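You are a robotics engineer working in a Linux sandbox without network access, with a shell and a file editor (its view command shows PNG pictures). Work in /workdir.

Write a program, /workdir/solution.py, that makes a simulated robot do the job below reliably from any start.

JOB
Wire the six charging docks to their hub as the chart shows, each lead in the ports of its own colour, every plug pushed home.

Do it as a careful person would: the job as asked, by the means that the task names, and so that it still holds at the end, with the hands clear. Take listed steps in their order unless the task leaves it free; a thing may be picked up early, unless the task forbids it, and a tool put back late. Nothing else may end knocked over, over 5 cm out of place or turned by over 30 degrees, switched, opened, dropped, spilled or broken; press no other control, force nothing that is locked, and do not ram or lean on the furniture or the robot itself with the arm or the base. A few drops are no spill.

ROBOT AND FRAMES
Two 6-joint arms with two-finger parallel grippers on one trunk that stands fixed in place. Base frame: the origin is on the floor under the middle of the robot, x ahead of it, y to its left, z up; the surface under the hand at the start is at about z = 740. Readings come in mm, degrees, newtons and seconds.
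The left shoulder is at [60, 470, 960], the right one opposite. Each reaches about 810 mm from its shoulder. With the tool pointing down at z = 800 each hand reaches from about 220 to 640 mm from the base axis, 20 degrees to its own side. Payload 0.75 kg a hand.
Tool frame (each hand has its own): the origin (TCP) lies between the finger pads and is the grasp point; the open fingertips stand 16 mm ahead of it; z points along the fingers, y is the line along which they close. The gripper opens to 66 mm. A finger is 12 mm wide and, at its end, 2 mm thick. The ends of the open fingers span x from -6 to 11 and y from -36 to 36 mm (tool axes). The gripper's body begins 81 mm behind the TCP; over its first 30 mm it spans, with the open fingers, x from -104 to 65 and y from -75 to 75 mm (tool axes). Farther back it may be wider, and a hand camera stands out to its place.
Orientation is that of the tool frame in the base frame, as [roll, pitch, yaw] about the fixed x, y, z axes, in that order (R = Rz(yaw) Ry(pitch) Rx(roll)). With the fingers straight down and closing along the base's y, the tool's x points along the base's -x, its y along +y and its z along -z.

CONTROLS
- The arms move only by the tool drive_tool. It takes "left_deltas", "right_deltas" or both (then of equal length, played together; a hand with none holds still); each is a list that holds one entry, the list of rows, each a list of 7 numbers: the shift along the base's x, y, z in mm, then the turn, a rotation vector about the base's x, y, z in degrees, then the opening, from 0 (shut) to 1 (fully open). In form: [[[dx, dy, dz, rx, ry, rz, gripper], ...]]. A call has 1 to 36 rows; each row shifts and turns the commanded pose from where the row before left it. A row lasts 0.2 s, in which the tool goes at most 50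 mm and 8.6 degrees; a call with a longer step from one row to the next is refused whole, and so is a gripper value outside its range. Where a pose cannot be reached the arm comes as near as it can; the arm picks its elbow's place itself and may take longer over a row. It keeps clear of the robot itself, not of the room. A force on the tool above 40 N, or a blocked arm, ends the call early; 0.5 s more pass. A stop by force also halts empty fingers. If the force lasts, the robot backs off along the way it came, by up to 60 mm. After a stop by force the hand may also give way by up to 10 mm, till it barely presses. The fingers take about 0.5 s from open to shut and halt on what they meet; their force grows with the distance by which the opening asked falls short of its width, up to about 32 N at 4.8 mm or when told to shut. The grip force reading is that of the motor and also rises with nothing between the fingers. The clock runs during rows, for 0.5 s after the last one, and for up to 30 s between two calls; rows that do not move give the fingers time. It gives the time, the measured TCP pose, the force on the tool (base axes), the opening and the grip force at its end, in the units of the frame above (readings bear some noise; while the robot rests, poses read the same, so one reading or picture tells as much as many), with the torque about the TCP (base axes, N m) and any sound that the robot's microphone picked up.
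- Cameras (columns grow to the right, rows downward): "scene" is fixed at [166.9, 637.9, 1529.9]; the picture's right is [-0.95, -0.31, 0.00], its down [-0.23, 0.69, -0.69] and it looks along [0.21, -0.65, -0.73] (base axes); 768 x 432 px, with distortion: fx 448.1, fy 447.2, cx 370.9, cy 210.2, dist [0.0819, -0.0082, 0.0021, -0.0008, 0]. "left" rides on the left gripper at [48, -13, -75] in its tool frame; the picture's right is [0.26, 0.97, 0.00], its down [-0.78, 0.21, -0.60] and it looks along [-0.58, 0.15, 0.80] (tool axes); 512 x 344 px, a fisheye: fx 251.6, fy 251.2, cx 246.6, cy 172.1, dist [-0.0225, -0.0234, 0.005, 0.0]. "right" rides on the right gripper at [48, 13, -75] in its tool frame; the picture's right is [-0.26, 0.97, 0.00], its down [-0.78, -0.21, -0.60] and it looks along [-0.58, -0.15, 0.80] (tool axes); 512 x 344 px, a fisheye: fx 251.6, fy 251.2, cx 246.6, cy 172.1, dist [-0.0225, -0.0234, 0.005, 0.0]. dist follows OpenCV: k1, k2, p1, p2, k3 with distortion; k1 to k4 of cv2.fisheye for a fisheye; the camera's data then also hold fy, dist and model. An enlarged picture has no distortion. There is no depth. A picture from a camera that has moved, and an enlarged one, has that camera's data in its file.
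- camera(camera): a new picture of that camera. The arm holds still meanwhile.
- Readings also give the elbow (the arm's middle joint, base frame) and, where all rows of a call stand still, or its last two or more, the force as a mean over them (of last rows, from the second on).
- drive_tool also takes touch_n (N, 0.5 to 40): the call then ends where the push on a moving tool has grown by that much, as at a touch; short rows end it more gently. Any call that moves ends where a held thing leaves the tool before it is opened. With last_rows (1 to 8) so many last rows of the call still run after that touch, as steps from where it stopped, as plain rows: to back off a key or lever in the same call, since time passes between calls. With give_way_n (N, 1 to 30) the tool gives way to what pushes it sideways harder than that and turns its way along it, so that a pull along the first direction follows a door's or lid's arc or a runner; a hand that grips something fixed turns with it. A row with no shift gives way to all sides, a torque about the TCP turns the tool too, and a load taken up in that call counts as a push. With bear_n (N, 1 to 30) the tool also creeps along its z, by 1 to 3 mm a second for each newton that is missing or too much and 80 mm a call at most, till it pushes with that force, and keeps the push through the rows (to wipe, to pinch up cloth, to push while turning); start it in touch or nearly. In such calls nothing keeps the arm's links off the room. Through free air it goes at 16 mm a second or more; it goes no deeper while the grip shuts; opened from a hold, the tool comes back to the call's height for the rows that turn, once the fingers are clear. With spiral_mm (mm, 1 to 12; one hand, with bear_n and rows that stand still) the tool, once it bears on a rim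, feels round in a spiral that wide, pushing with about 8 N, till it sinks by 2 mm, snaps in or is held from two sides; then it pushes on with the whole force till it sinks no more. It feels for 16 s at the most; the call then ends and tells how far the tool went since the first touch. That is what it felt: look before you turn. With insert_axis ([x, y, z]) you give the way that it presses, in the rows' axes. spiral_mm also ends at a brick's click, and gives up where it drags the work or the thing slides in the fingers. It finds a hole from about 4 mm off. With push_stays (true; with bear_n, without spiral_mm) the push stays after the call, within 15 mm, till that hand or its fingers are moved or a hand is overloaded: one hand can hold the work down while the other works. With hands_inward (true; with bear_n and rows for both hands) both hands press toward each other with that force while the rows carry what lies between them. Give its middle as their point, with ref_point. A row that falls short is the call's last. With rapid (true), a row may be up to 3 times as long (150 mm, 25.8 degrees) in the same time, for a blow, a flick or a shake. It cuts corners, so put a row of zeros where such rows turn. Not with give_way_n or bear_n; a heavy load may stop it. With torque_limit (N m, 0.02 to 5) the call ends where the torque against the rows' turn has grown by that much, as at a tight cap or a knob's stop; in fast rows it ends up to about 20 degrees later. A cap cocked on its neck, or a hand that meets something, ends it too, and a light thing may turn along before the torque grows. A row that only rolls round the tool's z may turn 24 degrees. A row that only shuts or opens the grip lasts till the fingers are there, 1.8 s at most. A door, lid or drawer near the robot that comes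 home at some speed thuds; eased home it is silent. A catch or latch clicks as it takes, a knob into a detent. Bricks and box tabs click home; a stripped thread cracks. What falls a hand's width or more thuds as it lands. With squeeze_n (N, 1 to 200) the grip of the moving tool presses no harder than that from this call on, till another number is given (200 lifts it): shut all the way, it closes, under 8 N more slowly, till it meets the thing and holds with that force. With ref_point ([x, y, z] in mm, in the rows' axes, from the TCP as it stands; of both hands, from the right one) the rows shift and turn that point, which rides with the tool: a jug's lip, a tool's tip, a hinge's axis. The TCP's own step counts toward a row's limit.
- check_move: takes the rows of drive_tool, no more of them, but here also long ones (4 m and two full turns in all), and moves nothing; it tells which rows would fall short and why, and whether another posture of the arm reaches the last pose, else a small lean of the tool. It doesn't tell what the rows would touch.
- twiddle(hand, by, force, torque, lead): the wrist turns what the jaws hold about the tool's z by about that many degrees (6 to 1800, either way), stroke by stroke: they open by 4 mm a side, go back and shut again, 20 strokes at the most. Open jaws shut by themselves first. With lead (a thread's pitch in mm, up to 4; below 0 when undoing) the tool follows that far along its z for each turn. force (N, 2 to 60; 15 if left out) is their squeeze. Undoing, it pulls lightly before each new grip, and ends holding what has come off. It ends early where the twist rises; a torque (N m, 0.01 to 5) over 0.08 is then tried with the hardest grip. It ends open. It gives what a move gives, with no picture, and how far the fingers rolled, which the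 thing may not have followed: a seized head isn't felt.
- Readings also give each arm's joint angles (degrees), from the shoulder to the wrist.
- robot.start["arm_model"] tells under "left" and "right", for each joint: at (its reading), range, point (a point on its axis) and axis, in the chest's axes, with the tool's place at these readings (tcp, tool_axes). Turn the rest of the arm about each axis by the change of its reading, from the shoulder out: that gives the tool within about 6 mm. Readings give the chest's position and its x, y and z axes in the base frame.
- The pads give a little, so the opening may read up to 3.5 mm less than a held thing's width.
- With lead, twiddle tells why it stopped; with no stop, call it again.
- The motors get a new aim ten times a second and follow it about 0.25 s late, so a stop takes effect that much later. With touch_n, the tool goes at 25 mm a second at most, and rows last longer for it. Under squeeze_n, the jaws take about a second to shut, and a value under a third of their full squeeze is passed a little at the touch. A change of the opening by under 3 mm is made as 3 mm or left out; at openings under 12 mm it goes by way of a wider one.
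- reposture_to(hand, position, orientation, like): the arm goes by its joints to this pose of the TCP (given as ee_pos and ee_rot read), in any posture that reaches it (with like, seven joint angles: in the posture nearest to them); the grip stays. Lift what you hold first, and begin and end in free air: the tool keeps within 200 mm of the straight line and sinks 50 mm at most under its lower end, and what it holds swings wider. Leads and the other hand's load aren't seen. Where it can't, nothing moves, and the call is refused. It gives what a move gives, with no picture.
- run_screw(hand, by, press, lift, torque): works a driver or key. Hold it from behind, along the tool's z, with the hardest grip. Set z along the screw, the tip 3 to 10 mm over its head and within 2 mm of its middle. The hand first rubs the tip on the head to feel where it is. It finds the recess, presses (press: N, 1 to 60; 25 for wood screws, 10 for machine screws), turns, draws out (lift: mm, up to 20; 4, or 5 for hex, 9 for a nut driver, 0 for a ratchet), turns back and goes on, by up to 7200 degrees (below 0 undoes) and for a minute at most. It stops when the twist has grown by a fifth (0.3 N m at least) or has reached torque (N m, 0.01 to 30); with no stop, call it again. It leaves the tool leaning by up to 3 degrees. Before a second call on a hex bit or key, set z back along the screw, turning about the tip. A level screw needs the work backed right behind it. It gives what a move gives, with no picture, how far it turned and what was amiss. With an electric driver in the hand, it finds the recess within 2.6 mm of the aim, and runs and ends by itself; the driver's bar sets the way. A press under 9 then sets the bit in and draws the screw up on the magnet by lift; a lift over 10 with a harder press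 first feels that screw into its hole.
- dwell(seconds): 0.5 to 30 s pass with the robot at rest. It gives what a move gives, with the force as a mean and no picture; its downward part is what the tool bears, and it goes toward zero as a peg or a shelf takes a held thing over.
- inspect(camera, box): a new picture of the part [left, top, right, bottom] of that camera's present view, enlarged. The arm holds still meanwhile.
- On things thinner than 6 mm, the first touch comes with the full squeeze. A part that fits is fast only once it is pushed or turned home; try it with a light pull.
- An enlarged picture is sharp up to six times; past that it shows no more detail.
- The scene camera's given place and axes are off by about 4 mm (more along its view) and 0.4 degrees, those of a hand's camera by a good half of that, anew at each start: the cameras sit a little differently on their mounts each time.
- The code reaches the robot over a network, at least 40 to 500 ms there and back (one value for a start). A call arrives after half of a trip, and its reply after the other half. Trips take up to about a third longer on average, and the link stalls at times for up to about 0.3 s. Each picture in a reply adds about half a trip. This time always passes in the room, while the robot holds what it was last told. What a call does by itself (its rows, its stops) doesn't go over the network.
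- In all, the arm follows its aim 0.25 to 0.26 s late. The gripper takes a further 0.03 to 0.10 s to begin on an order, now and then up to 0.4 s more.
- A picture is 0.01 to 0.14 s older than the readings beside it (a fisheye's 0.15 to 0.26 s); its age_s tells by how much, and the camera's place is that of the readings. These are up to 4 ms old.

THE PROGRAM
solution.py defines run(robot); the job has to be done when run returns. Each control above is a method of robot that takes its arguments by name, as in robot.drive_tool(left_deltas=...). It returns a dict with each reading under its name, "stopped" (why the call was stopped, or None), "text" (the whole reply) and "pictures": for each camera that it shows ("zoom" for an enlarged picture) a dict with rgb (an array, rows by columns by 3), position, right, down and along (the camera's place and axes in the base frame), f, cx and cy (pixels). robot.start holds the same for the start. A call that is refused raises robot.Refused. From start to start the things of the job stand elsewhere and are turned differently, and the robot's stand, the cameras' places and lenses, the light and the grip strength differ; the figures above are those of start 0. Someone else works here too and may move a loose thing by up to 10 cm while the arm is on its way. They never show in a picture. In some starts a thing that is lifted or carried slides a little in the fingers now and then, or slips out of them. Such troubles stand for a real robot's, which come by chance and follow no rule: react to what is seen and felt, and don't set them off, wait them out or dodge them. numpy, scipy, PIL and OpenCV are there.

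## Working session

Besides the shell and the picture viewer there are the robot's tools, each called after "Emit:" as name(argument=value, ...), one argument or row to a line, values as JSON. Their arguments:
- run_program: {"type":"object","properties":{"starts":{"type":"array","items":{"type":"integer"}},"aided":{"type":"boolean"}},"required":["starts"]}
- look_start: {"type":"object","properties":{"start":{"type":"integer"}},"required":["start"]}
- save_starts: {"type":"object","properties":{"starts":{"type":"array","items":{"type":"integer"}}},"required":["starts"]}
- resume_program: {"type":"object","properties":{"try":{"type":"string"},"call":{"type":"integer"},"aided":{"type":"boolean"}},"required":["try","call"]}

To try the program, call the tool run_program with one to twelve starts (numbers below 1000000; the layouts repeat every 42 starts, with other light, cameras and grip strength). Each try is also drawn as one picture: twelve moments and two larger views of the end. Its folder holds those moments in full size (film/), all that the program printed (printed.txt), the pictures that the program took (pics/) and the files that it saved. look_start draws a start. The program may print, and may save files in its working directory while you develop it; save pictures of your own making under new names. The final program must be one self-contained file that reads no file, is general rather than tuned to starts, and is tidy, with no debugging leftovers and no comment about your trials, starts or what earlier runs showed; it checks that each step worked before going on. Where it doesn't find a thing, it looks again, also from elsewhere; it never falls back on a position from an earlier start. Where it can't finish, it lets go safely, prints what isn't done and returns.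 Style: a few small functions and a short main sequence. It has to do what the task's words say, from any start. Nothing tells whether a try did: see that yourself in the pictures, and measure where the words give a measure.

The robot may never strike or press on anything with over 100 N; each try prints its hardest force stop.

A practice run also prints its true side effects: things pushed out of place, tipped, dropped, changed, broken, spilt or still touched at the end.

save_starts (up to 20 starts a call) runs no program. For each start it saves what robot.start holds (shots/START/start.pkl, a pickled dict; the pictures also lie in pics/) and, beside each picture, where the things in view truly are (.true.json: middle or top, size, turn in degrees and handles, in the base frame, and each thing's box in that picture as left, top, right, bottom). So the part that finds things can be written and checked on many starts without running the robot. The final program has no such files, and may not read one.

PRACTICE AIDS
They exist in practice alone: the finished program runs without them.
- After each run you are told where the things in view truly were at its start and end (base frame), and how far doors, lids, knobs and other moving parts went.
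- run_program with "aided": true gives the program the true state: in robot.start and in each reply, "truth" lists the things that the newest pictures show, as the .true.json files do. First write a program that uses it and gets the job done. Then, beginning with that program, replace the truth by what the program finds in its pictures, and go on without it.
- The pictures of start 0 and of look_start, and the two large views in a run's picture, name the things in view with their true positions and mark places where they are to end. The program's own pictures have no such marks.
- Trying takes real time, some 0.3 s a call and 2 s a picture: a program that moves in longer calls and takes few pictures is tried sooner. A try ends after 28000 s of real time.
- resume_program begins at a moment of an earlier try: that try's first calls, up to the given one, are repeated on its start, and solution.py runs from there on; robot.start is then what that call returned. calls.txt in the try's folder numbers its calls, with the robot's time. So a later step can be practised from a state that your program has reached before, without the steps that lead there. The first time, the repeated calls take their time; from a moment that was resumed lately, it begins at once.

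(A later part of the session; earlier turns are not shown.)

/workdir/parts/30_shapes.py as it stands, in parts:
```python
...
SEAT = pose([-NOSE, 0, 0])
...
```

Emit:
run_program(
  starts=[0,3,10,19],
)

```text
start 0: the program ran to its end; ended at 912 s after 651 calls; force stops 0; side effects: none; picture: runs/017_start0/film.png
truly, at the start (base frame, mm): blue lead middle [448.0, 197.0, 744.0]; flat blue plug middle [431.0, 30.0, 746.0], turned 179.0 degrees; round blue plug middle [472.0, 364.0, 746.0], turned -9.0 degrees; yellow lead middle [314.0, 100.0, 742.0]; flat yellow plug middle [314.0, -70.0, 746.0], turned -180.0 degrees; round yellow plug middle [314.0, 269.0, 746.0], turned 0.0 degrees; red lead middle [468.0, 130.0, 744.0]; flat red plug middle [450.0, -40.0, 746.0], turned 175.0 degrees; round red plug middle [483.0, 298.0, 746.0], turned -6.0 degrees; green lead middle [470.0, -379.0, 742.0]; flat green plug middle [450.0, -212.0, 746.0], turned 12.0 degrees; round green plug middle [520.0, -544.0, 746.0], turned -168.0 degrees; purple lead middle [409.0, -411.0, 742.0]; flat purple plug middle [354.0, -251.0, 746.0], turned 19.0 degrees; round purple plug middle [465.0, -572.0, 746.0], turned -161.0 degrees; orange lead middle [450.0, -276.0, 743.0]
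truly, at the end (base frame, mm): blue lead middle [473.0, 124.0, 754.0]; flat blue plug middle [537.0, -10.0, 770.0], turned -90.0 degrees; round blue plug middle [537.0, 245.0, 770.0], turned -91.0 degrees; yellow lead middle [466.0, 43.0, 759.0]; flat yellow plug middle [537.0, -82.0, 770.0], turned -91.0 degrees; round yellow plug middle [538.0, 160.0, 769.0], turned -91.0 degrees; red lead middle [445.0, 25.0, 752.0]; flat red plug middle [537.0, -47.0, 770.0], turned -89.0 degrees; round red plug middle [538.0, 75.0, 770.0], turned -91.0 degrees; green lead middle [454.0, -205.0, 751.0]; flat green plug middle [537.0, -118.0, 770.0], turned -91.0 degrees; round green plug middle [537.0, -275.0, 771.0], turned -89.0 degrees; purple lead middle [451.0, -279.0, 754.0]; flat purple plug middle [537.0, -190.0, 770.0], turned -90.0 degrees; round purple plug middle [538.0, -360.0, 770.0], turned -90.0 degrees; orange lead middle [493.0, -307.0, 757.0]
{'GRIP': 21, '  from': 12, 'SETBACK': 7, 'STOPPED': 0, 'PRESS': 1, 'lay down': 9}
All twelve plugs are home.

start 3: the program ran to its end; ended at 606 s after 458 calls; force stops 0; side effects: none; picture: runs/017_start3/film.png
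truly, at the start (base frame, mm): blue lead middle [368.0, 132.0, 742.0]; flat blue plug middle [358.0, -37.0, 746.0], turned 177.0 degrees; round blue plug middle [377.0, 301.0, 746.0], turned -3.0 degrees; yellow lead middle [292.0, 167.0, 742.0]; flat yellow plug middle [318.0, -1.0, 746.0], turned -171.0 degrees; round yellow plug middle [267.0, 335.0, 746.0], turned 9.0 degrees; red lead middle [410.0, 144.0, 742.0]; flat red plug middle [410.0, -26.0, 746.0], turned -180.0 degrees; round red plug middle [409.0, 314.0, 746.0], turned 0.0 degrees; green lead middle [450.0, -276.0, 742.0]; flat green plug middle [458.0, -107.0, 746.0], turned -2.0 degrees; round green plug middle [443.0, -446.0, 746.0], turned 178.0 degrees; purple lead middle [276.0, -183.0, 742.0]; flat purple plug middle [261.0, -15.0, 746.0], turned 5.0 degrees; round purple plug middle [291.0, -353.0, 746.0], turned -175.0 degrees; orange lead middle [404.0, -370.0, 742.0]
truly, at the end (base frame, mm): blue lead middle [419.0, 167.0, 755.0]; round blue plug middle [488.0, 295.0, 770.0], turned -90.0 degrees; yellow lead middle [415.0, 92.0, 760.0]; round yellow plug middle [488.0, 210.0, 769.0], turned -90.0 degrees; red lead middle [400.0, 90.0, 753.0]; round red plug middle [487.0, 125.0, 769.0], turned -90.0 degrees; green lead middle [398.0, -155.0, 752.0]; round green plug middle [488.0, -225.0, 770.0], turned -90.0 degrees; purple lead middle [401.0, -225.0, 756.0]; round purple plug middle [488.0, -310.0, 770.0], turned -89.0 degrees; orange lead middle [432.0, -256.0, 762.0]; round orange plug middle [488.0, -395.0, 770.0], turned -90.0 degrees; lighted hand mirror middle [595.0, -395.0, 822.0], turned -90.0 degrees; lint remover middle [595.0, -310.0, 813.0], turned -90.0 degrees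; cordless flosser middle [595.0, 295.0, 839.0], turned -90.0 degrees; nail buffer middle [595.0, -225.0, 814.0], turned -90.0 degrees
{'GRIP': 12, '  from': 12, 'SETBACK': 0, 'STOPPED': 0, 'PRESS': 1, 'lay down': 0}
All twelve plugs are home.

start 10: the program ran to its end; ended at 3534 s after 2689 calls; force stops 1, the hardest at 40 N; side effects: none; picture: runs/017_start10/film.png
truly, at the start (base frame, mm): blue lead middle [210.0, -39.0, 742.0]; flat blue plug middle [210.0, -209.0, 746.0], turned 180.0 degrees; round blue plug middle [211.0, 130.0, 746.0], turned 0.0 degrees; yellow lead middle [282.0, 54.0, 742.0]; flat yellow plug middle [324.0, -110.0, 746.0], turned -166.0 degrees; round yellow plug middle [239.0, 218.0, 746.0], turned 14.0 degrees; red lead middle [330.0, 34.0, 742.0]; flat red plug middle [379.0, -129.0, 746.0], turned -163.0 degrees; round red plug middle [281.0, 196.0, 746.0], turned 17.0 degrees; green lead middle [394.0, -382.0, 742.0]; flat green plug middle [420.0, -215.0, 746.0], turned -9.0 degrees; round green plug middle [368.0, -551.0, 746.0], turned 171.0 degrees; purple lead middle [259.0, -359.0, 742.0]; flat purple plug middle [274.0, -190.0, 746.0], turned -5.0 degrees; round purple plug middle [245.0, -528.0, 746.0], turned 175.0 degrees; orange lead middle [308.0, -387.0, 742.0]
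truly, at the end (base frame, mm): blue lead middle [369.0, 71.0, 760.0]; flat blue plug middle [437.0, -60.0, 770.0], turned -90.0 degrees; round blue plug middle [438.0, 195.0, 770.0], turned -89.0 degrees; yellow lead middle [360.0, -9.0, 757.0]; flat yellow plug middle [437.0, -131.0, 769.0], turned -92.0 degrees; round yellow plug middle [438.0, 110.0, 770.0], turned -90.0 degrees; red lead middle [350.0, -20.0, 754.0]; flat red plug middle [437.0, -96.0, 770.0], turned -91.0 degrees; round red plug middle [438.0, 25.0, 770.0], turned -90.0 degrees; green lead middle [348.0, -252.0, 753.0]; flat green plug middle [437.0, -168.0, 770.0], turned -90.0 degrees; purple lead middle [357.0, -326.0, 754.0]; flat purple plug middle [437.0, -240.0, 770.0], turned -91.0 degrees; round purple plug middle [437.0, -410.0, 769.0], turned -90.0 degrees; orange lead middle [355.0, -337.0, 750.0]; flat orange plug middle [437.0, -204.0, 770.0], turned -89.0 degrees
{'GRIP': 42, '  from': 12, 'SETBACK': 45, 'STOPPED': 1, 'PRESS': 24, 'lay down': 21}
Not plugged in: orange round, purple round

start 19: the program ran to its end; ended at 898 s after 498 calls; force stops 0; side effects: none; picture: runs/017_start19/film.png
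truly, at the start (base frame, mm): blue lead middle [524.0, 236.0, 742.0]; flat blue plug middle [520.0, 66.0, 746.0], turned 179.0 degrees; round blue plug middle [528.0, 405.0, 746.0], turned -1.0 degrees; yellow lead middle [329.0, 113.0, 742.0]; flat yellow plug middle [330.0, -57.0, 746.0], turned -180.0 degrees; round yellow plug middle [328.0, 282.0, 746.0], turned 0.0 degrees; red lead middle [472.0, 122.0, 742.0]; flat red plug middle [498.0, -46.0, 746.0], turned -171.0 degrees; round red plug middle [445.0, 289.0, 746.0], turned 9.0 degrees; green lead middle [544.0, -398.0, 744.0]; flat green plug middle [509.0, -223.0, 746.0], turned 22.0 degrees; round green plug middle [638.0, -537.0, 746.0], turned -158.0 degrees; purple lead middle [427.0, -252.0, 743.0]; flat purple plug middle [436.0, -84.0, 746.0], turned 0.0 degrees; round purple plug middle [437.0, -423.0, 746.0], turned -180.0 degrees; orange lead middle [449.0, -335.0, 742.0]
truly, at the end (base frame, mm): blue lead middle [472.0, 122.0, 757.0]; flat blue plug middle [537.0, -10.0, 770.0], turned -90.0 degrees; round blue plug middle [538.0, 245.0, 770.0], turned -90.0 degrees; yellow lead middle [461.0, 42.0, 755.0]; flat yellow plug middle [537.0, -81.0, 770.0], turned -92.0 degrees; round yellow plug middle [537.0, 160.0, 769.0], turned -90.0 degrees; red lead middle [450.0, 35.0, 754.0]; flat red plug middle [537.0, -46.0, 770.0], turned -90.0 degrees; round red plug middle [537.0, 75.0, 769.0], turned -90.0 degrees; green lead middle [468.0, -211.0, 777.0]; flat green plug middle [537.0, -118.0, 769.0], turned -90.0 degrees; purple lead middle [451.0, -276.0, 756.0]; flat purple plug middle [537.0, -190.0, 770.0], turned -89.0 degrees; round purple plug middle [538.0, -360.0, 770.0],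 turned -90.0 degrees; orange lead middle [485.0, -306.0, 758.0]; round orange plug middle [538.0, -445.0, 769.0], turned -90.0 degrees
{'GRIP': 15, '  from': 13, 'SETBACK': 1, 'STOPPED': 0, 'PRESS': 0, 'lay down': 2}
All twelve plugs are home.
```

```bash
cd /workdir
grep -v "swing\|push\|adjust" runs/017_start0/log.txt | grep -B6 -A1 "SETBACK\|PRESS" | cut -c1-170 | head -90
```

```text
[102] GRIP ('orange', 'round') right (20, 0.0, 0, -5) True 395.3
[103] hover 0.89 [ 0.53  1.31  1.14 -1.1   0.66 -0.56]
[103] down 404.3 [ 0.09 -0.11 -4.71] F [ 0.6  0.4 -0.2] w 22.9  
[103] shut 405.9 [ 0.59  0.19 -4.81] F [0.9 0.3 1.2] w 12.2  
[104] held [0.08 0.07 0.02 0.07 0.03] [ 0.08 -0.22  0.15 -1.12 -0.16  0.04] 12.2
[104] lay down [-145.   60.  -24.] [ 0.    0.   44.16] True False
[104] SETBACK it doesn't sit well in the fingers
[106] lying orange round [0.79 0.55] [ 429.7  -370.18  745.42] [  6.43  -0.39 -11.03]
[106] crowded [0.15 0.27 0.3  0.08 0.3  0.05 0.32] 3 0
[106] GRIP ('orange', 'round') right (20, 0.0, 0, 3) True 424.1
[107] hover 0.63 [-2.89 -1.56  3.81 12.41  2.79  4.4 ]
[107] down 432.7 [5.16 0.5  5.28] F [-6.4 -1.6 16.5] w 23.2  
[107] shut 434.3 [6.35 0.48 4.26] F [-1.6 -2.1  7. ] w 11.6  
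[107] lay down [-85.  30. -24.] [ 0.    0.   44.16] True False
[107] SETBACK the port is out of reach with this grip
[109] lying orange round [0.42 0.55] [ 475.62 -415.71  745.5 ] [ -3.55  -0.45 -10.03]
--
[117] GRIP ('orange', 'round') right (20, 0.0, 0, -1) True 454.6
[118] hover 0.42 [-1.33 -1.62  1.46  5.98 -0.51  3.67]
[118] down 463.1 [ 0.61  0.52 -2.71] F [-0.4 -0.6  0.2] w 22.6  
[118] shut 464.7 [ 1.09  0.53 -2.42] F [-0.8 -0.5 -0.3] w 11.9  
[119] held [0.05 0.05 0.06 0.05 0.02] [-0.08 -0.25 -0.    0.64 -0.14  0.  ] 11.9
[119] lay down [-85.  90. -24.] [ 0.    0.   -0.84] True False
[119] SETBACK it doesn't sit well in the fingers
[121] lying orange round [0.88 0.53] [ 464.32 -355.3   746.35] [ 5.17 -1.81 28.29]
--
[121] GRIP ('orange', 'round') right (20, 0.0, 0, -1) True 481.2
[122] hover 0.99 [-4.97  2.92  4.29 18.55 14.31 -2.06]
[122] down 489.8 [ 2.48 -1.59 -2.95] F [1.3 0.5 0.8] w 22.9  
[122] shut 491.4 [ 2.59 -0.31 -2.85] F [-0.3  1.  -0.3] w 15.9  
[123] held [0.51 0.53 0.46 0.53 0.51] [ 0.46 -0.4   1.18  2.71  0.19 -0.21] 15.9
[123] lay down [-85.  90. -24.] [ 0.    0.   -0.84] True False
[123] SETBACK it doesn't sit well in the fingers
[125] lying orange round [0.86 0.56] [ 470.92 -366.61  745.16] [-24.15  -1.81  31.76]
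--
[125] GRIP ('orange', 'round') right (20, 0.0, 0, -1) True 507.5
[126] hover 0.89 [-4.92  2.79  4.51 -7.05 -2.72 -1.49]
[126] down 516.3 [ 2.44 -0.65 -1.42] F [-1.6  0.1  1.1] w 22.9  
[126] shut 518.0 [ 2.74 -0.64 -1.32] F [-2.3 -0.5  0.6] w 16.2  
[127] held [0.51 0.55 0.46 0.53 0.57] [-0.54 -0.31  0.58  2.32  2.13  0.18] 16.2
[127] lay down [-85.  60. -24.] [ 0.    0.   -0.84] True False
[127] SETBACK it doesn't sit well in the fingers
[129] lying orange round [0.83 0.5 ] [ 467.03 -384.03  747.73] [-15.69  -1.89   2.31]
--
[129] GRIP ('orange', 'round') right (20, 0.0, 0, -1) True 534.8
[130] hover 0.89 [ -4.72   1.38   2.69 -17.18   0.37   0.35]
[130] down 543.6 [ 1.35  1.33 -3.54] F [-1.  -0.1 -0.3] w 22.9  
[130] shut 545.2 [ 1.65  1.42 -3.44] F [0.8 0.9 0.4] w 15.9  
[131] held [0.53 0.59 0.53 0.59 0.41] [ 0.96 -0.16  1.69  0.88 -0.59 -0.02] 15.9
[131] lay down [-85.  60. -24.] [ 0.    0.   -0.84] True False
[131] SETBACK it doesn't sit well in the fingers
[133] lying orange round [0.65 0.41] [ 470.43 -381.19  746.61] [-11.26  -1.77   5.26]
--
[133] GRIP ('orange', 'round') right (20, 0.0, 0, -1) True 562.0
[134] hover 0.93 [ -4.76   0.8    3.86 -23.28  -1.55   0.54]
[134] down 570.7 [ 0.8   0.25 -4.28] F [-1.5 -1.1  0.6] w 22.9  
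[134] shut 572.3 [ 1.4  -0.35 -3.79] F [-1.  -0.1  0.3] w 16.2  
[135] held [0.47 0.52 0.54 0.53 0.53] [-0.13 -0.03  0.72 -0.56  2.38  0.03] 16.2
[135] lay down [-85.  30. -24.] [ 0.    0.   -0.84] True False
[135] SETBACK it doesn't sit well in the fingers
[137] lying orange round [0.87 0.49] [ 468.01 -409.74  746.48] [  5.09  -2.07 -18.35]
--
[177] port [-1.25  2.4   0.38] [0.55 1.   0.  ]
[177] home? 0.63 [ 0.48  0.34 -0.11 -0.24  0.47 -1.35] [0.91 0.74]
[178] port [-1.65  2.16  0.33] [0.69 1.   0.  ]
[178] home? 0.49 [ 0.2  -0.39 -0.04 -0.31 -0.15  1.06] [0.52 0.89]
[179] port [-1.86  1.96  0.19] [0.81 1.   0.  ]
[179] home? 0.51 [-1.03  0.43 -0.   -0.09 -0.27 -1.04] [0.54 1.  ]
[179] PRESS ('blue', 'flat') 15.9
[180] port [-2.86  0.39 -0.61] [0.81 1.   0.  ]
```

```bash
cd /workdir && grep "GRIP\|SETBACK\|PRESS\|RESULT\|STOPPED\|lay down\|PASS" runs/017_start10/log.txt | cut -c1-130 | head -100
```

```text
[62] GRIP ('green', 'flat') right (30, -6.0, 0, -1) True 119.3
[66] RESULT ('green', 'flat') True
[68] GRIP ('red', 'flat') right (25, 0.0, 0, -1) True 168.9
[72] RESULT ('red', 'flat') True
[74] GRIP ('yellow', 'flat') right (25, 0.0, 0, -1) True 213.3
[78] RESULT ('yellow', 'flat') True
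[80] GRIP ('purple', 'flat') right (25, 0.0, 0, -1) True 258.4
[84] RESULT ('purple', 'flat') True
[86] GRIP ('blue', 'flat') right (44, -22, -30, -1) False 306.3
[86] SETBACK it found no way there; nothing moved
[88] GRIP ('blue', 'flat') right (44, -22, -30, -1) False 309.2
[88] SETBACK it found no way there; nothing moved
[90] GRIP ('blue', 'flat') right (44, -22, -30, -1) False 312.1
[90] SETBACK it found no way there; nothing moved
[92] GRIP ('blue', 'flat') right (44, -22, -30, -1) False 315.0
[92] SETBACK it found no way there; nothing moved
[94] GRIP ('blue', 'flat') right (44, -22, -30, -1) False 317.9
[94] SETBACK it found no way there; nothing moved
[96] GRIP ('blue', 'flat') right (44, -22, -30, -1) False 320.7
[96] SETBACK it found no way there; nothing moved
[98] GRIP ('blue', 'flat') right (44, -22, -30, -1) False 323.7
[98] SETBACK it found no way there; nothing moved
[100] GRIP ('blue', 'flat') right (44, -22, -30, -1) False 326.5
[100] SETBACK it found no way there; nothing moved
[100] RESULT ('blue', 'flat') False
[125] SETBACK it was not found
[150] SETBACK it was not found
[165] GRIP ('orange', 'flat') right (25, 0.0, 0, -1) True 455.9
[169] RESULT ('orange', 'flat') True
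[203] GRIP ('green', 'round') right (25, 0.0, 0, -1) True 552.2
[207] RESULT ('green', 'round') True
[209] GRIP ('red', 'round') left (25, 0.0, 0, -1) True 601.1
[211] lay down [-85.  -0. -24.] [ 0.    0.   -1.32] True False
[211] SETBACK it has slid too far in the fingers
[213] GRIP ('red', 'round') left (25, 0.0, 0, -1) True 632.6
[217] RESULT ('red', 'round') True
[246] SETBACK it was not found
[264] GRIP ('orange', 'round') right (45, 0.0, 0, -9) True 743.7
[265] lay down [-85.  30. -24.] [ 0.    0.   43.68] True False
[265] SETBACK it found no way there; nothing moved
[288] GRIP ('orange', 'round') right (20, 0, 0, -20) False 807.1
[289] lay down [-85.  30. -24.] [ 0.    0.   43.68] True False
[314] SETBACK it was not found
[346] SETBACK it was not found
[364] GRIP ('orange', 'round') right (20, 0, 0, -20) False 953.7
[365] lay down [-85.  60. -24.] [ 0.    0.   43.68] True False
[374] GRIP ('orange', 'round') right (10, 0, 0, -20) False 992.1
[375] lay down [-85.   0. -24.] [ 0.    0.   43.68] True False
[403] SETBACK it was not found
[403] RESULT ('orange', 'round') False
[405] GRIP ('yellow', 'round') left (25, 6.0, 0, -1) True 1064.5
[409] RESULT ('yellow', 'round') True
[411] GRIP ('purple', 'round') right (40, -6.0, 0, -1) True 1111.8
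[412] lay down [-85.  90. -24.] [ 0.    0.   -1.32] True False
[412] SETBACK it found no way there; nothing moved
[414] GRIP ('purple', 'round') right (20, 0, 0, -1) False 1143.9
[415] lay down [-85.  90. -24.] [ 0.    0.   -1.32] True False
[417] GRIP ('purple', 'round') right (20, 0, 0, -33) False 1173.0
[418] SETBACK the fingers missed it
[420] GRIP ('purple', 'round') right (20, 0, 0, -1) False 1191.9
[421] lay down [-145.    0.  -24.] [ 0.    0.   88.68] True False
[423] GRIP ('purple', 'round') right (0, 0, 0, -1) False 1223.1
[424] lay down [-85.  90. -24.] [ 0.    0.   -1.32] True False
[426] GRIP ('purple', 'round') right (40, 0.0, 0, -5) True 1250.6
[428] lay down [ -85. -120.  -24.] [ 0.    0.   -1.32] True False
[428] SETBACK it has slid too far in the fingers
[431] GRIP ('purple', 'round') right (40, 0.0, 0, -1) True 1286.5
[435] lay down [-145.    0.  -24.] [  0.     0.   -91.32] True False
[435] SETBACK it found no way there; nothing moved
[438] GRIP ('purple', 'round') right (40, 0.0, 0, -1) True 1344.0
[441] RESULT ('purple', 'round') False
[443] GRIP ('blue', 'round') left (10, 22, 0, -1) False 1392.5
[444] lay down [-85.   0. -24.] [ 0.    0.   -1.32] True False
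[444] SETBACK it found no way there; nothing moved
[446] GRIP ('blue', 'round') left (20, -22, 180, -1) False 1426.3
[447] lay down [-85.   0. -24.] [ 0.    0.   -1.32] True False
[447] SETBACK it found no way there; nothing moved
[449] GRIP ('blue', 'round') left (20, -22, 180, -1) False 1460.2
[450] lay down [-85.   0. -24.] [ 0.    0.   -1.32] True False
[450] SETBACK it found no way there; nothing moved
[452] GRIP ('blue', 'round') left (20, -22, 180, -1) False 1494.1
[453] lay down [-85.   0. -24.] [ 0.    0.   -1.32] True False
[453] SETBACK it found no way there; nothing moved
[455] GRIP ('blue', 'round') left (44, -15, 165, -1) False 1526.8
[456] STOPPED left stopped in row 6 (left hand): the force on the tool passed its limit at 40 N (the readings are from after the s
[456] SETBACK the left arm stopped short
[458] GRIP ('blue', 'round') left (44, -15, 165, -1) False 1549.7
[459] lay down [-85.   0. -24.] [ 0.    0.   43.68] True False
[461] GRIP ('blue', 'round') left (25, 0.0, 0, -1) True 1581.2
[465] RESULT ('blue', 'round') True
[465] PASS
[497] SETBACK it was not found
[525] SETBACK it was not found
[554] SETBACK it was not found
[575] GRIP ('orange', 'round') right (10, 0, 0, -20) False 1789.3
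[576] lay down [-85.  30. -24.] [ 0.    0.   43.68] True False
[602] SETBACK it was not found
[616] GRIP ('orange', 'round') right (10, 0, 0, -20) False 1881.0
[617] lay down [-85.  60. -24.] [  0.     0.   -46.32] True False
[642] SETBACK it was not found
```

```bash
cd /workdir && wc -l parts/*.py dbg.py && cat build.sh
```

```text
  206 parts/10_arm.py
  148 parts/20_sight.py
   39 parts/30_shapes.py
   98 parts/35_plan.py
  164 parts/40_find.py
  351 parts/50_work.py
   20 dbg.py
 1026 total
#!/bin/bash
cd /workdir; cat parts/*.py "$@" > solution.py; python3 -m py_compile solution.py
```

```bash
cd /workdir && cat parts/0*.py parts/10_arm.py parts/20_sight.py
```

```text
from contextlib import suppress

import cv2
import numpy as np
from scipy.optimize import least_squares
from scipy.spatial.transform import Rotation

# ---------------------------------------------------------------- poses


def pose(position=(0, 0, 0), rotation=np.eye(3)):
    T = np.eye(4)
    T[:3, :3], T[:3, 3] = rotation, position
    return T


def turn(degrees):
    return Rotation.from_rotvec(degrees, degrees=True).as_matrix()


def euler(axes, degrees):
    return Rotation.from_euler(axes, degrees, degrees=True).as_matrix()


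def turn_of(R):
    return Rotation.from_matrix(R[:3, :3]).as_rotvec(degrees=True)


def carry(T, points):
    return np.asarray(points, float) @ T[:3, :3].T + T[:3, 3]


def shifted(T, shift):
    return pose(T[:3, 3] + shift, T[:3, :3])


def step_between(A, B):
    """Shift and turn, in base axes, that lead from pose A to pose B."""
    return np.r_[B[:3, 3] - A[:3, 3], turn_of(B[:3, :3] @ A[:3, :3].T)]


def stepped(T, step):
    return pose(T[:3, 3] + step[:3], turn(step[3:]) @ T[:3, :3])


inv, norm = np.linalg.inv, np.linalg.norm

# ---------------------------------------------------------------- arms

JOINTS = [0, 1, 3, 4, 5, 6]
PLAY = np.array([0.08, 1.1, 0.38, 0.01, 0.05, 0.01])    # degrees by which friction makes a joint trail
JITTER = np.array([0.05, 0.07, 0.1, 0.2, 0.12, 0.22])   # degrees by which like moves differ
FLEX = np.array([0.45, 0.15, 0.145, 0.95, 0.26, 1.0])   # degrees by which a joint gives per N m
SPARE = np.array([5, 5, 5, 8, 5, 8])                    # degrees kept from the joints' ends
FLANGE = turn([0, 90, 0])
MAX_OPENING = 66.0


class Setback(Exception):
    """A step didn't work out."""


class Arm:
    """One arm, driven with allowance for the friction, sag and reading errors of its joints."""

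    def __init__(self, robot, side):
        self.robot, self.side, self.reading = robot, side, robot.start
        self.sign = 1 if side == "left" else -1
        model, chest = robot.start["arm_model"][side], np.round(robot.start["chest position"])
        points = np.array([*model["point"], model["tcp"]])[[1, 3, 5, 7]] + chest
        self.shoulder, self.links = points[0], norm(np.diff(points, axis=0), axis=1)
        self.limits = np.array(model["range"])[JOINTS].T + [SPARE, -SPARE]
        home = pose(points[3], turn(turn_of(np.array(model["tool_axes"]).T)))
        self.senses, self.zero = np.array([-self.sign, 1, 1, -self.sign, 1, -self.sign]), 0
        self.zero = np.array(model["at"])[JOINTS] - self.postures(home)[0]
        self.aim, self.opening = self.read_tool(), MAX_OPENING
        self.sag, self.play = np.zeros(6), PLAY.copy()
        self.doubt = np.array([np.diag([1, (0.2 * p) ** 2]) for p in PLAY])
        self.lens = View(robot.start["pictures"][side])
        self.read_mount = inv(home) @ self.lens.pose
        self.error, self.mount = np.zeros(6), self.read_mount
        self.pad_sides, self.pad_depths = [], []

    def get(self, name):
        return np.array(self.reading[f"{self.side}_{name}"])

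    def read_tool(self):
        return pose(self.get("ee_pos"), euler("xyz", self.get("ee_rot")))

    def joints(self):
        return self.solve(self.read_tool(), self.get("joint angles")[JOINTS]) + self.error

    def tool(self):
        return self.forward(self.joints())

    def forward(self, q):
        a = (q - self.zero) * self.senses
        upper, lower = euler("ZY", [a[0], a[1] - 90]), euler("ZY", [a[0], a[1] + a[2] - 90])
        flange = lower @ euler("XYX", a[3:])
        return pose(self.shoulder + self.links @ [upper[:, 0], lower[:, 0], flange[:, 0]], flange @ FLANGE)

    def postures(self, T):
        """The joint angles, with the wrist bent either way, that put the tool at T."""
        (x, y, z), (a, b, _) = carry(T, [0, 0, -self.links[2]]) - self.shoulder, self.links
        bend = np.arccos(np.clip((x * x + y * y + z * z - a * a - b * b) / (2 * a * b), -1, 1))
        lift = np.arctan2(np.hypot(x, y), z) - np.arctan2(b * np.sin(bend), a + b * np.cos(bend))
        arm = np.degrees([np.arctan2(y, x), lift, bend])
        wrist = euler("ZY", [arm[0], arm[1] + arm[2] - 90]).T @ T[:3, :3] @ FLANGE.T
        a = np.r_[arm, Rotation.from_matrix(wrist).as_euler("XYX", degrees=True)]
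        return (np.array([a, a * [1, 1, 1, 1, -1, 1] + [0, 0, 0, 180, 0, 180]]) * self.senses + self.zero + 180) % 360 - 180

    def solve(self, T, near):
        return near + min((self.postures(T) - near + 180) % 360 - 180, key=norm)

    def command(self, q, way=0):
        """The pose to ask for so that joints that turn this way come to rest at q."""
        return self.forward(q - self.error + self.sag + way * self.play)

    def strain(self, q, point, force):
        """How far the joints give at q when a point that rides with the tool pushes with this force."""
        local = carry(inv(self.forward(q)), point)
        return FLEX * np.degrees([(carry(self.forward(q + d), local) - point) @ force for d in np.eye(6) / 1000])

    def went_through(self, reading):
        """Take in a reply; after a stop, the commanded pose is wherever the arm has got to."""
        self.reading = reading
        if reading["stopped"] or "out of reach" in reading["text"]:
            log("STOPPED", self.side, reading["stopped"], notes(reading))  # DBG
            self.aim = self.command(self.joints())
            self.doubt[:, 0, 0] += 1
            return False
        return True

    def send(self, aims):
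        """Drive the commanded pose through these poses; False if the robot stopped short."""
        rows = []
        for aim in aims:
            step = step_between(self.aim, aim)
            n = int(max(norm(step[:3]) / 49, norm(step[3:]) / 8.4)) + 1
            rows += [[*(step / n), self.opening / MAX_OPENING]] * n
            self.aim = aim
        return all(self.went_through(self.robot.drive_tool(**{self.side + "_deltas": [rows[i:i + 36]]}))
                   for i in range(0, len(rows), 36))

    def learn(self, miss, way, travel):
        """Kalman update of each joint's sag and play from how far a move fell short."""
        for j, P in enumerate(self.doubt):
            P += np.diag([(0.02 * travel) ** 2 + 0.02 ** 2, (0.002 * travel * PLAY[j]) ** 2])
            if way[j]:
                h = np.array([1, way[j]])
                gain = P @ h / (h @ P @ h + JITTER[j] ** 2)
                self.sag[j] += gain[0] * miss[j]
                self.play[j] = np.clip(self.play[j] + gain[1] * miss[j], 0.4 * PLAY[j], 1.8 * PLAY[j])
                P -= np.outer(gain, h @ P)

    def move(self, *goals, speed=15.0, free=True):
        """Go in straight lines through the goals (speed in mm a row), in free air unless told otherwise."""
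        start = q = self.joints()
        here, aims = self.tool(), []
        for goal in goals:
            step = step_between(here, goal)
            n = int(max(norm(step[:3]) / speed, norm(step[3:]) / 6)) + 1
            for k in range(1, n + 1):
                last, q = q, self.solve(stepped(here, step * k / n), q)
                way = np.sign(q - last) * (abs(q - last) * n > 0.6 * JITTER)
                aims.append(self.command(q, way))
            here = goal
        if not self.send(aims + aims[-1:] * 3 + [self.command(q, way * [1, 0.2, 0.4, 1, 1, 1])]):
            raise Setback(f"the {self.side} arm stopped short")
        if free:
            self.learn(q - self.joints(), way, abs(q - start).max())

    def swing(self, q):
        """Go by the joints to this posture."""
        change = q - self.joints()
        aim, like = self.command(q, np.sign(change)), np.insert(q - self.error, 2, 0)
        angles = Rotation.from_matrix(aim[:3, :3]).as_euler("xyz", degrees=True)
        try:
            reading = self.robot.reposture_to(hand=self.side, position=aim[:3, 3].tolist(),
                                              orientation=angles.tolist(), like=like.tolist())
        except self.robot.Refused as refusal:
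            raise Setback(str(refusal))
        self.aim = aim
        if not self.went_through(reading) or abs(q - self.joints()).max() > 20:
            raise Setback(f"the {self.side} arm stopped short")
        self.learn(q - self.joints(), np.sign(change) * (abs(change) > 3), abs(change).max())

    def grip(self, opening):
        self.opening = opening
        self.send([self.aim] * 4)

    def look(self, point=None, span=0):
        """A picture from this hand; with a point, enlarged to about span mm round it."""
        if point is None:
            view = View(self.robot.camera(camera=self.side)["pictures"][self.side])
        else:
            point = carry(inv(self.tool() @ self.mount), point)
            size = np.array(self.lens.rgb.shape[1::-1])
            half = np.clip(span / 2 * self.lens.focus[0] / norm(point), 30, size[1] / 2)
            middle = np.clip(self.lens.pixels(point), half, size - half)
            box = [int(c) for c in (*(middle - half), *(middle + half))]
            view = View(self.robot.inspect(camera=self.side, box=box)["pictures"]["zoom"])
        view.joints = self.solve(view.pose @ inv(self.read_mount), self.joints())
        view.pose = self.forward(view.joints + self.error) @ self.mount
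        keep(self, view)  # DBG
        return view


# ---------------------------------------------------------------- sight

HUES = {"blue": (200, 245), "red": (345, 371), "yellow": (39, 68),
        "green": (95, 150), "orange": (15, 39), "purple": (255, 305)}
GAMMA = 2.2


class View:
    """A picture with its camera's model; pose leads from the camera's frame to the base's."""

    def __init__(self, picture):
        self.light = cv2.GaussianBlur((picture["rgb"] / np.float32(255)) ** GAMMA, (0, 0), 0.7)
        self.rgb = cv2.GaussianBlur(picture["rgb"].astype(np.float32), (0, 0), 0.7)
        axes = np.c_[picture["right"], picture["down"], picture["along"]]
        self.pose = pose(picture["position"], turn(turn_of(axes)))
        self.focus = np.array([picture["f"], picture.get("fy", picture["f"])])
        self.centre = np.array([picture["cx"], picture["cy"]])
        self.bend = picture["dist"] if picture.get("model") == "fisheye" else None
        self.picture = picture  # DBG
        self.hsv, self.masks = cv2.cvtColor(self.rgb / 255, cv2.COLOR_RGB2HSV), {}

    def pixels(self, points):
        """Where points, given in the camera's frame, lie in the picture."""
        side, depth = points[..., :2], points[..., 2:]
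        if self.bend is None:
            return side / np.maximum(depth, 1) * self.focus + self.centre
        off = norm(side, axis=-1, keepdims=True) + 1e-9
        angle = np.minimum(np.arctan2(off, depth), 1.5)
        return side / off * angle * np.polyval([*self.bend[::-1], 1], angle ** 2) * self.focus + self.centre

    def scale(self, point):
        """Pixels per mm at a point in the camera's frame."""
        return norm(self.pixels(point + np.eye(3)) - self.pixels(point)) / np.sqrt(2)

    def mask(self, colour):
        """How surely, from 0 to 1, each pixel has this colour."""
        if colour not in self.masks:
            hue, sat, val = cv2.split(self.hsv)
            low, high = HUES[colour]
            hue = (hue - low + 20) % 360 - 20
            sure = ramp(np.minimum(hue, high - low - hue), -2, 2) * ramp(sat * val, 0.05, 0.1)
            if colour == "orange":
                glow = sat + 0.5 * val
                wood = np.median(glow[sure > 0.5]) if (sure > 0.5).any() else 0.9
                sure = sure * ramp(glow - min(wood, 0.98), 0.15, 0.25)
            self.masks[colour] = sure * ramp(sat, 0.35, 0.5)
        return self.masks[colour]


def ramp(x, low, high):
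    return np.clip((x - low) / (high - low), 0, 1)


def sample(image, pixels):
    return cv2.remap(image, pixels.astype(np.float32), None, cv2.INTER_LINEAR)


def outline(view, T, points, spacing=1.0):
    """Points along the outline of a convex shape at T in the camera's frame, with outward normals."""
    pixels = view.pixels(carry(T, points))
    hull = cv2.convexHull(pixels.astype(np.float32), returnPoints=False)[:, 0]
    hull = np.r_[hull, hull[0]]
    along = np.r_[0, np.cumsum(norm(np.diff(points[hull], axis=0), axis=1))]
    at = np.arange(spacing / 2, along[-1], spacing)
    edge = np.diff(pixels[hull], axis=0)[np.searchsorted(along, at) - 1]
    normals = edge[:, ::-1] * [1, -1] / (norm(edge, axis=1, keepdims=True) + 1e-9)
    return np.transpose([np.interp(at, along, c) for c in points[hull].T]), normals


def covered(view, points, pixels, margin):
    """Which pixels lie behind the convex body with these points in the camera's frame."""
    hull = cv2.convexHull(view.pixels(points).astype(np.float32))
    return np.array([cv2.pointPolygonTest(hull, p, True) > -margin for p in pixels.tolist()])


def edges(view, colour, pixels, normals, reach):
    """How far along each normal the colour ends (nan where it doesn't)."""
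    steps = np.arange(-reach - 6, reach + 7)
    line = pixels[:, None] + steps[:, None] * normals[:, None]
    rgb, inside = sample(view.light, line), sample(view.mask(colour), line)
    slope = norm(rgb[:, 2:] - rgb[:, :-2], axis=2)
    drop = (inside[:, :-10] + inside[:, 2:-8] - inside[:, 8:-2] - inside[:, 10:]) / 2
    score = slope[:, 4:-4] * np.clip(drop, 0, 1) ** 2 * np.exp(-0.5 * (steps[5:-5] / reach) ** 2)
    row, best = np.arange(len(line))[:, None], score.argmax(axis=1)[:, None]
    near = best + 4 + np.arange(-3, 4)
    weight = np.maximum(slope[row, near] - 0.5 * slope[row, near].max(axis=1, keepdims=True), 0) + 1e-9
    found = (weight * steps[near + 1]).sum(axis=1) / weight.sum(axis=1)
    framed = ((line > 0) & (line < np.array(view.rgb.shape[1::-1]) - 1))[row, near].all(axis=(1, 2))
    return np.where((drop[row, best][:, 0] > 0.4) & framed, found, np.nan)


def grid(step, *spans):
    """All shifts within plus and minus the spans along x, y and z."""
    return np.stack(np.meshgrid(*[np.arange(-(s // step), s // step + 1) * step for s in spans]), -1).reshape(-1, 3)


def search(view, shapes, T, shifts, margin):
    """Shift shapes from T (camera's frame) to where their colours lie most inside and least outside them."""
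    scores, shifts = 0, shifts @ T[:3, :3].T
    for colour, points, sign in shapes:
        rim, normals = outline(view, T, points, 2.5 * margin)
        pixels = view.pixels(carry(T, rim) + shifts[:, None])
        out = sign * normals * margin * view.scale(T[:3, 3])
        mask = view.mask(colour)
        scores = scores + (sample(mask, pixels - out) - sample(mask, pixels + out)).mean(axis=1) / len(shapes)
    return scores.max(), shifted(T, shifts[scores.argmax()])


def nudged(T, x):
    return T @ pose(x[:3], turn(x[3:]))


def fit(view, shapes, guess, doubt, reaches=(2, 1, 0.5, 0.5), seen=None, start=None):
    """Lay coloured shapes onto their edges in a picture; gives their pose and how much of each outline matches.

    A shape is (colour, points, 1 for a blot or -1 for a hole). The guess is a pose in the camera's frame,
    doubt its spread in mm and degrees along the shapes' axes. Outlines count only where seen allows.
    """
    x, doubt = step_between(np.eye(4), np.eye(4) if start is None else inv(guess) @ start), np.array(doubt, float)
    for reach in reaches:
        T = nudged(guess, x)
        scale = view.scale(T[:3, 3])
        parts = [(outline(view, T, points), colour, sign) for colour, points, sign in shapes]
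        points = np.concatenate([p for (p, _), _, _ in parts])
        normals = np.concatenate([n * sign for (_, n), _, sign in parts])
        owner = np.concatenate([[i] * len(p) for i, ((p, _), _, _) in enumerate(parts)])
        pixels = view.pixels(carry(T, points))
        found = np.concatenate([edges(view, colour, pixels[owner == i], normals[owner == i], int(reach * scale) + 2)
                                for i, (_, colour, _) in enumerate(parts)])
        shown = np.ones(len(points), bool) if seen is None else seen(view, T, points, owner)
        use = np.isfinite(found) & shown

        def misses(x):
            return ((view.pixels(carry(nudged(guess, x), points[use])) - pixels[use]) * normals[use]).sum(1) - found[use]

        spread = max(0.25 * reach * scale, 0.5)
        for _ in range(4):
            miss = misses(x)
            J = np.transpose([(misses(x + d) - miss) / 0.01 for d in np.eye(6) * 0.01])
            weight = 1 / (1 + (miss / spread) ** 2) ** 2 / (2 * spread) ** 2
            x -= np.linalg.solve(J.T * weight @ J + np.diag(doubt ** -2), J.T * weight @ miss + x / doubt ** 2)
    hit = np.zeros(len(points))
    hit[use] = abs(misses(x)) < max(0.35 * scale, 1.0)
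    if DEBUG is not None: DEBUG.append((view, view.pixels(carry(nudged(guess, x), points)), hit, shown, normals, pixels + normals * found[:, None]))  # DBG
    return nudged(guess, x), np.bincount(owner, hit) / np.maximum(np.bincount(owner, shown), 1)
DEBUG = None  # DBGcat: 'parts/0*.py': No such file or directory
```

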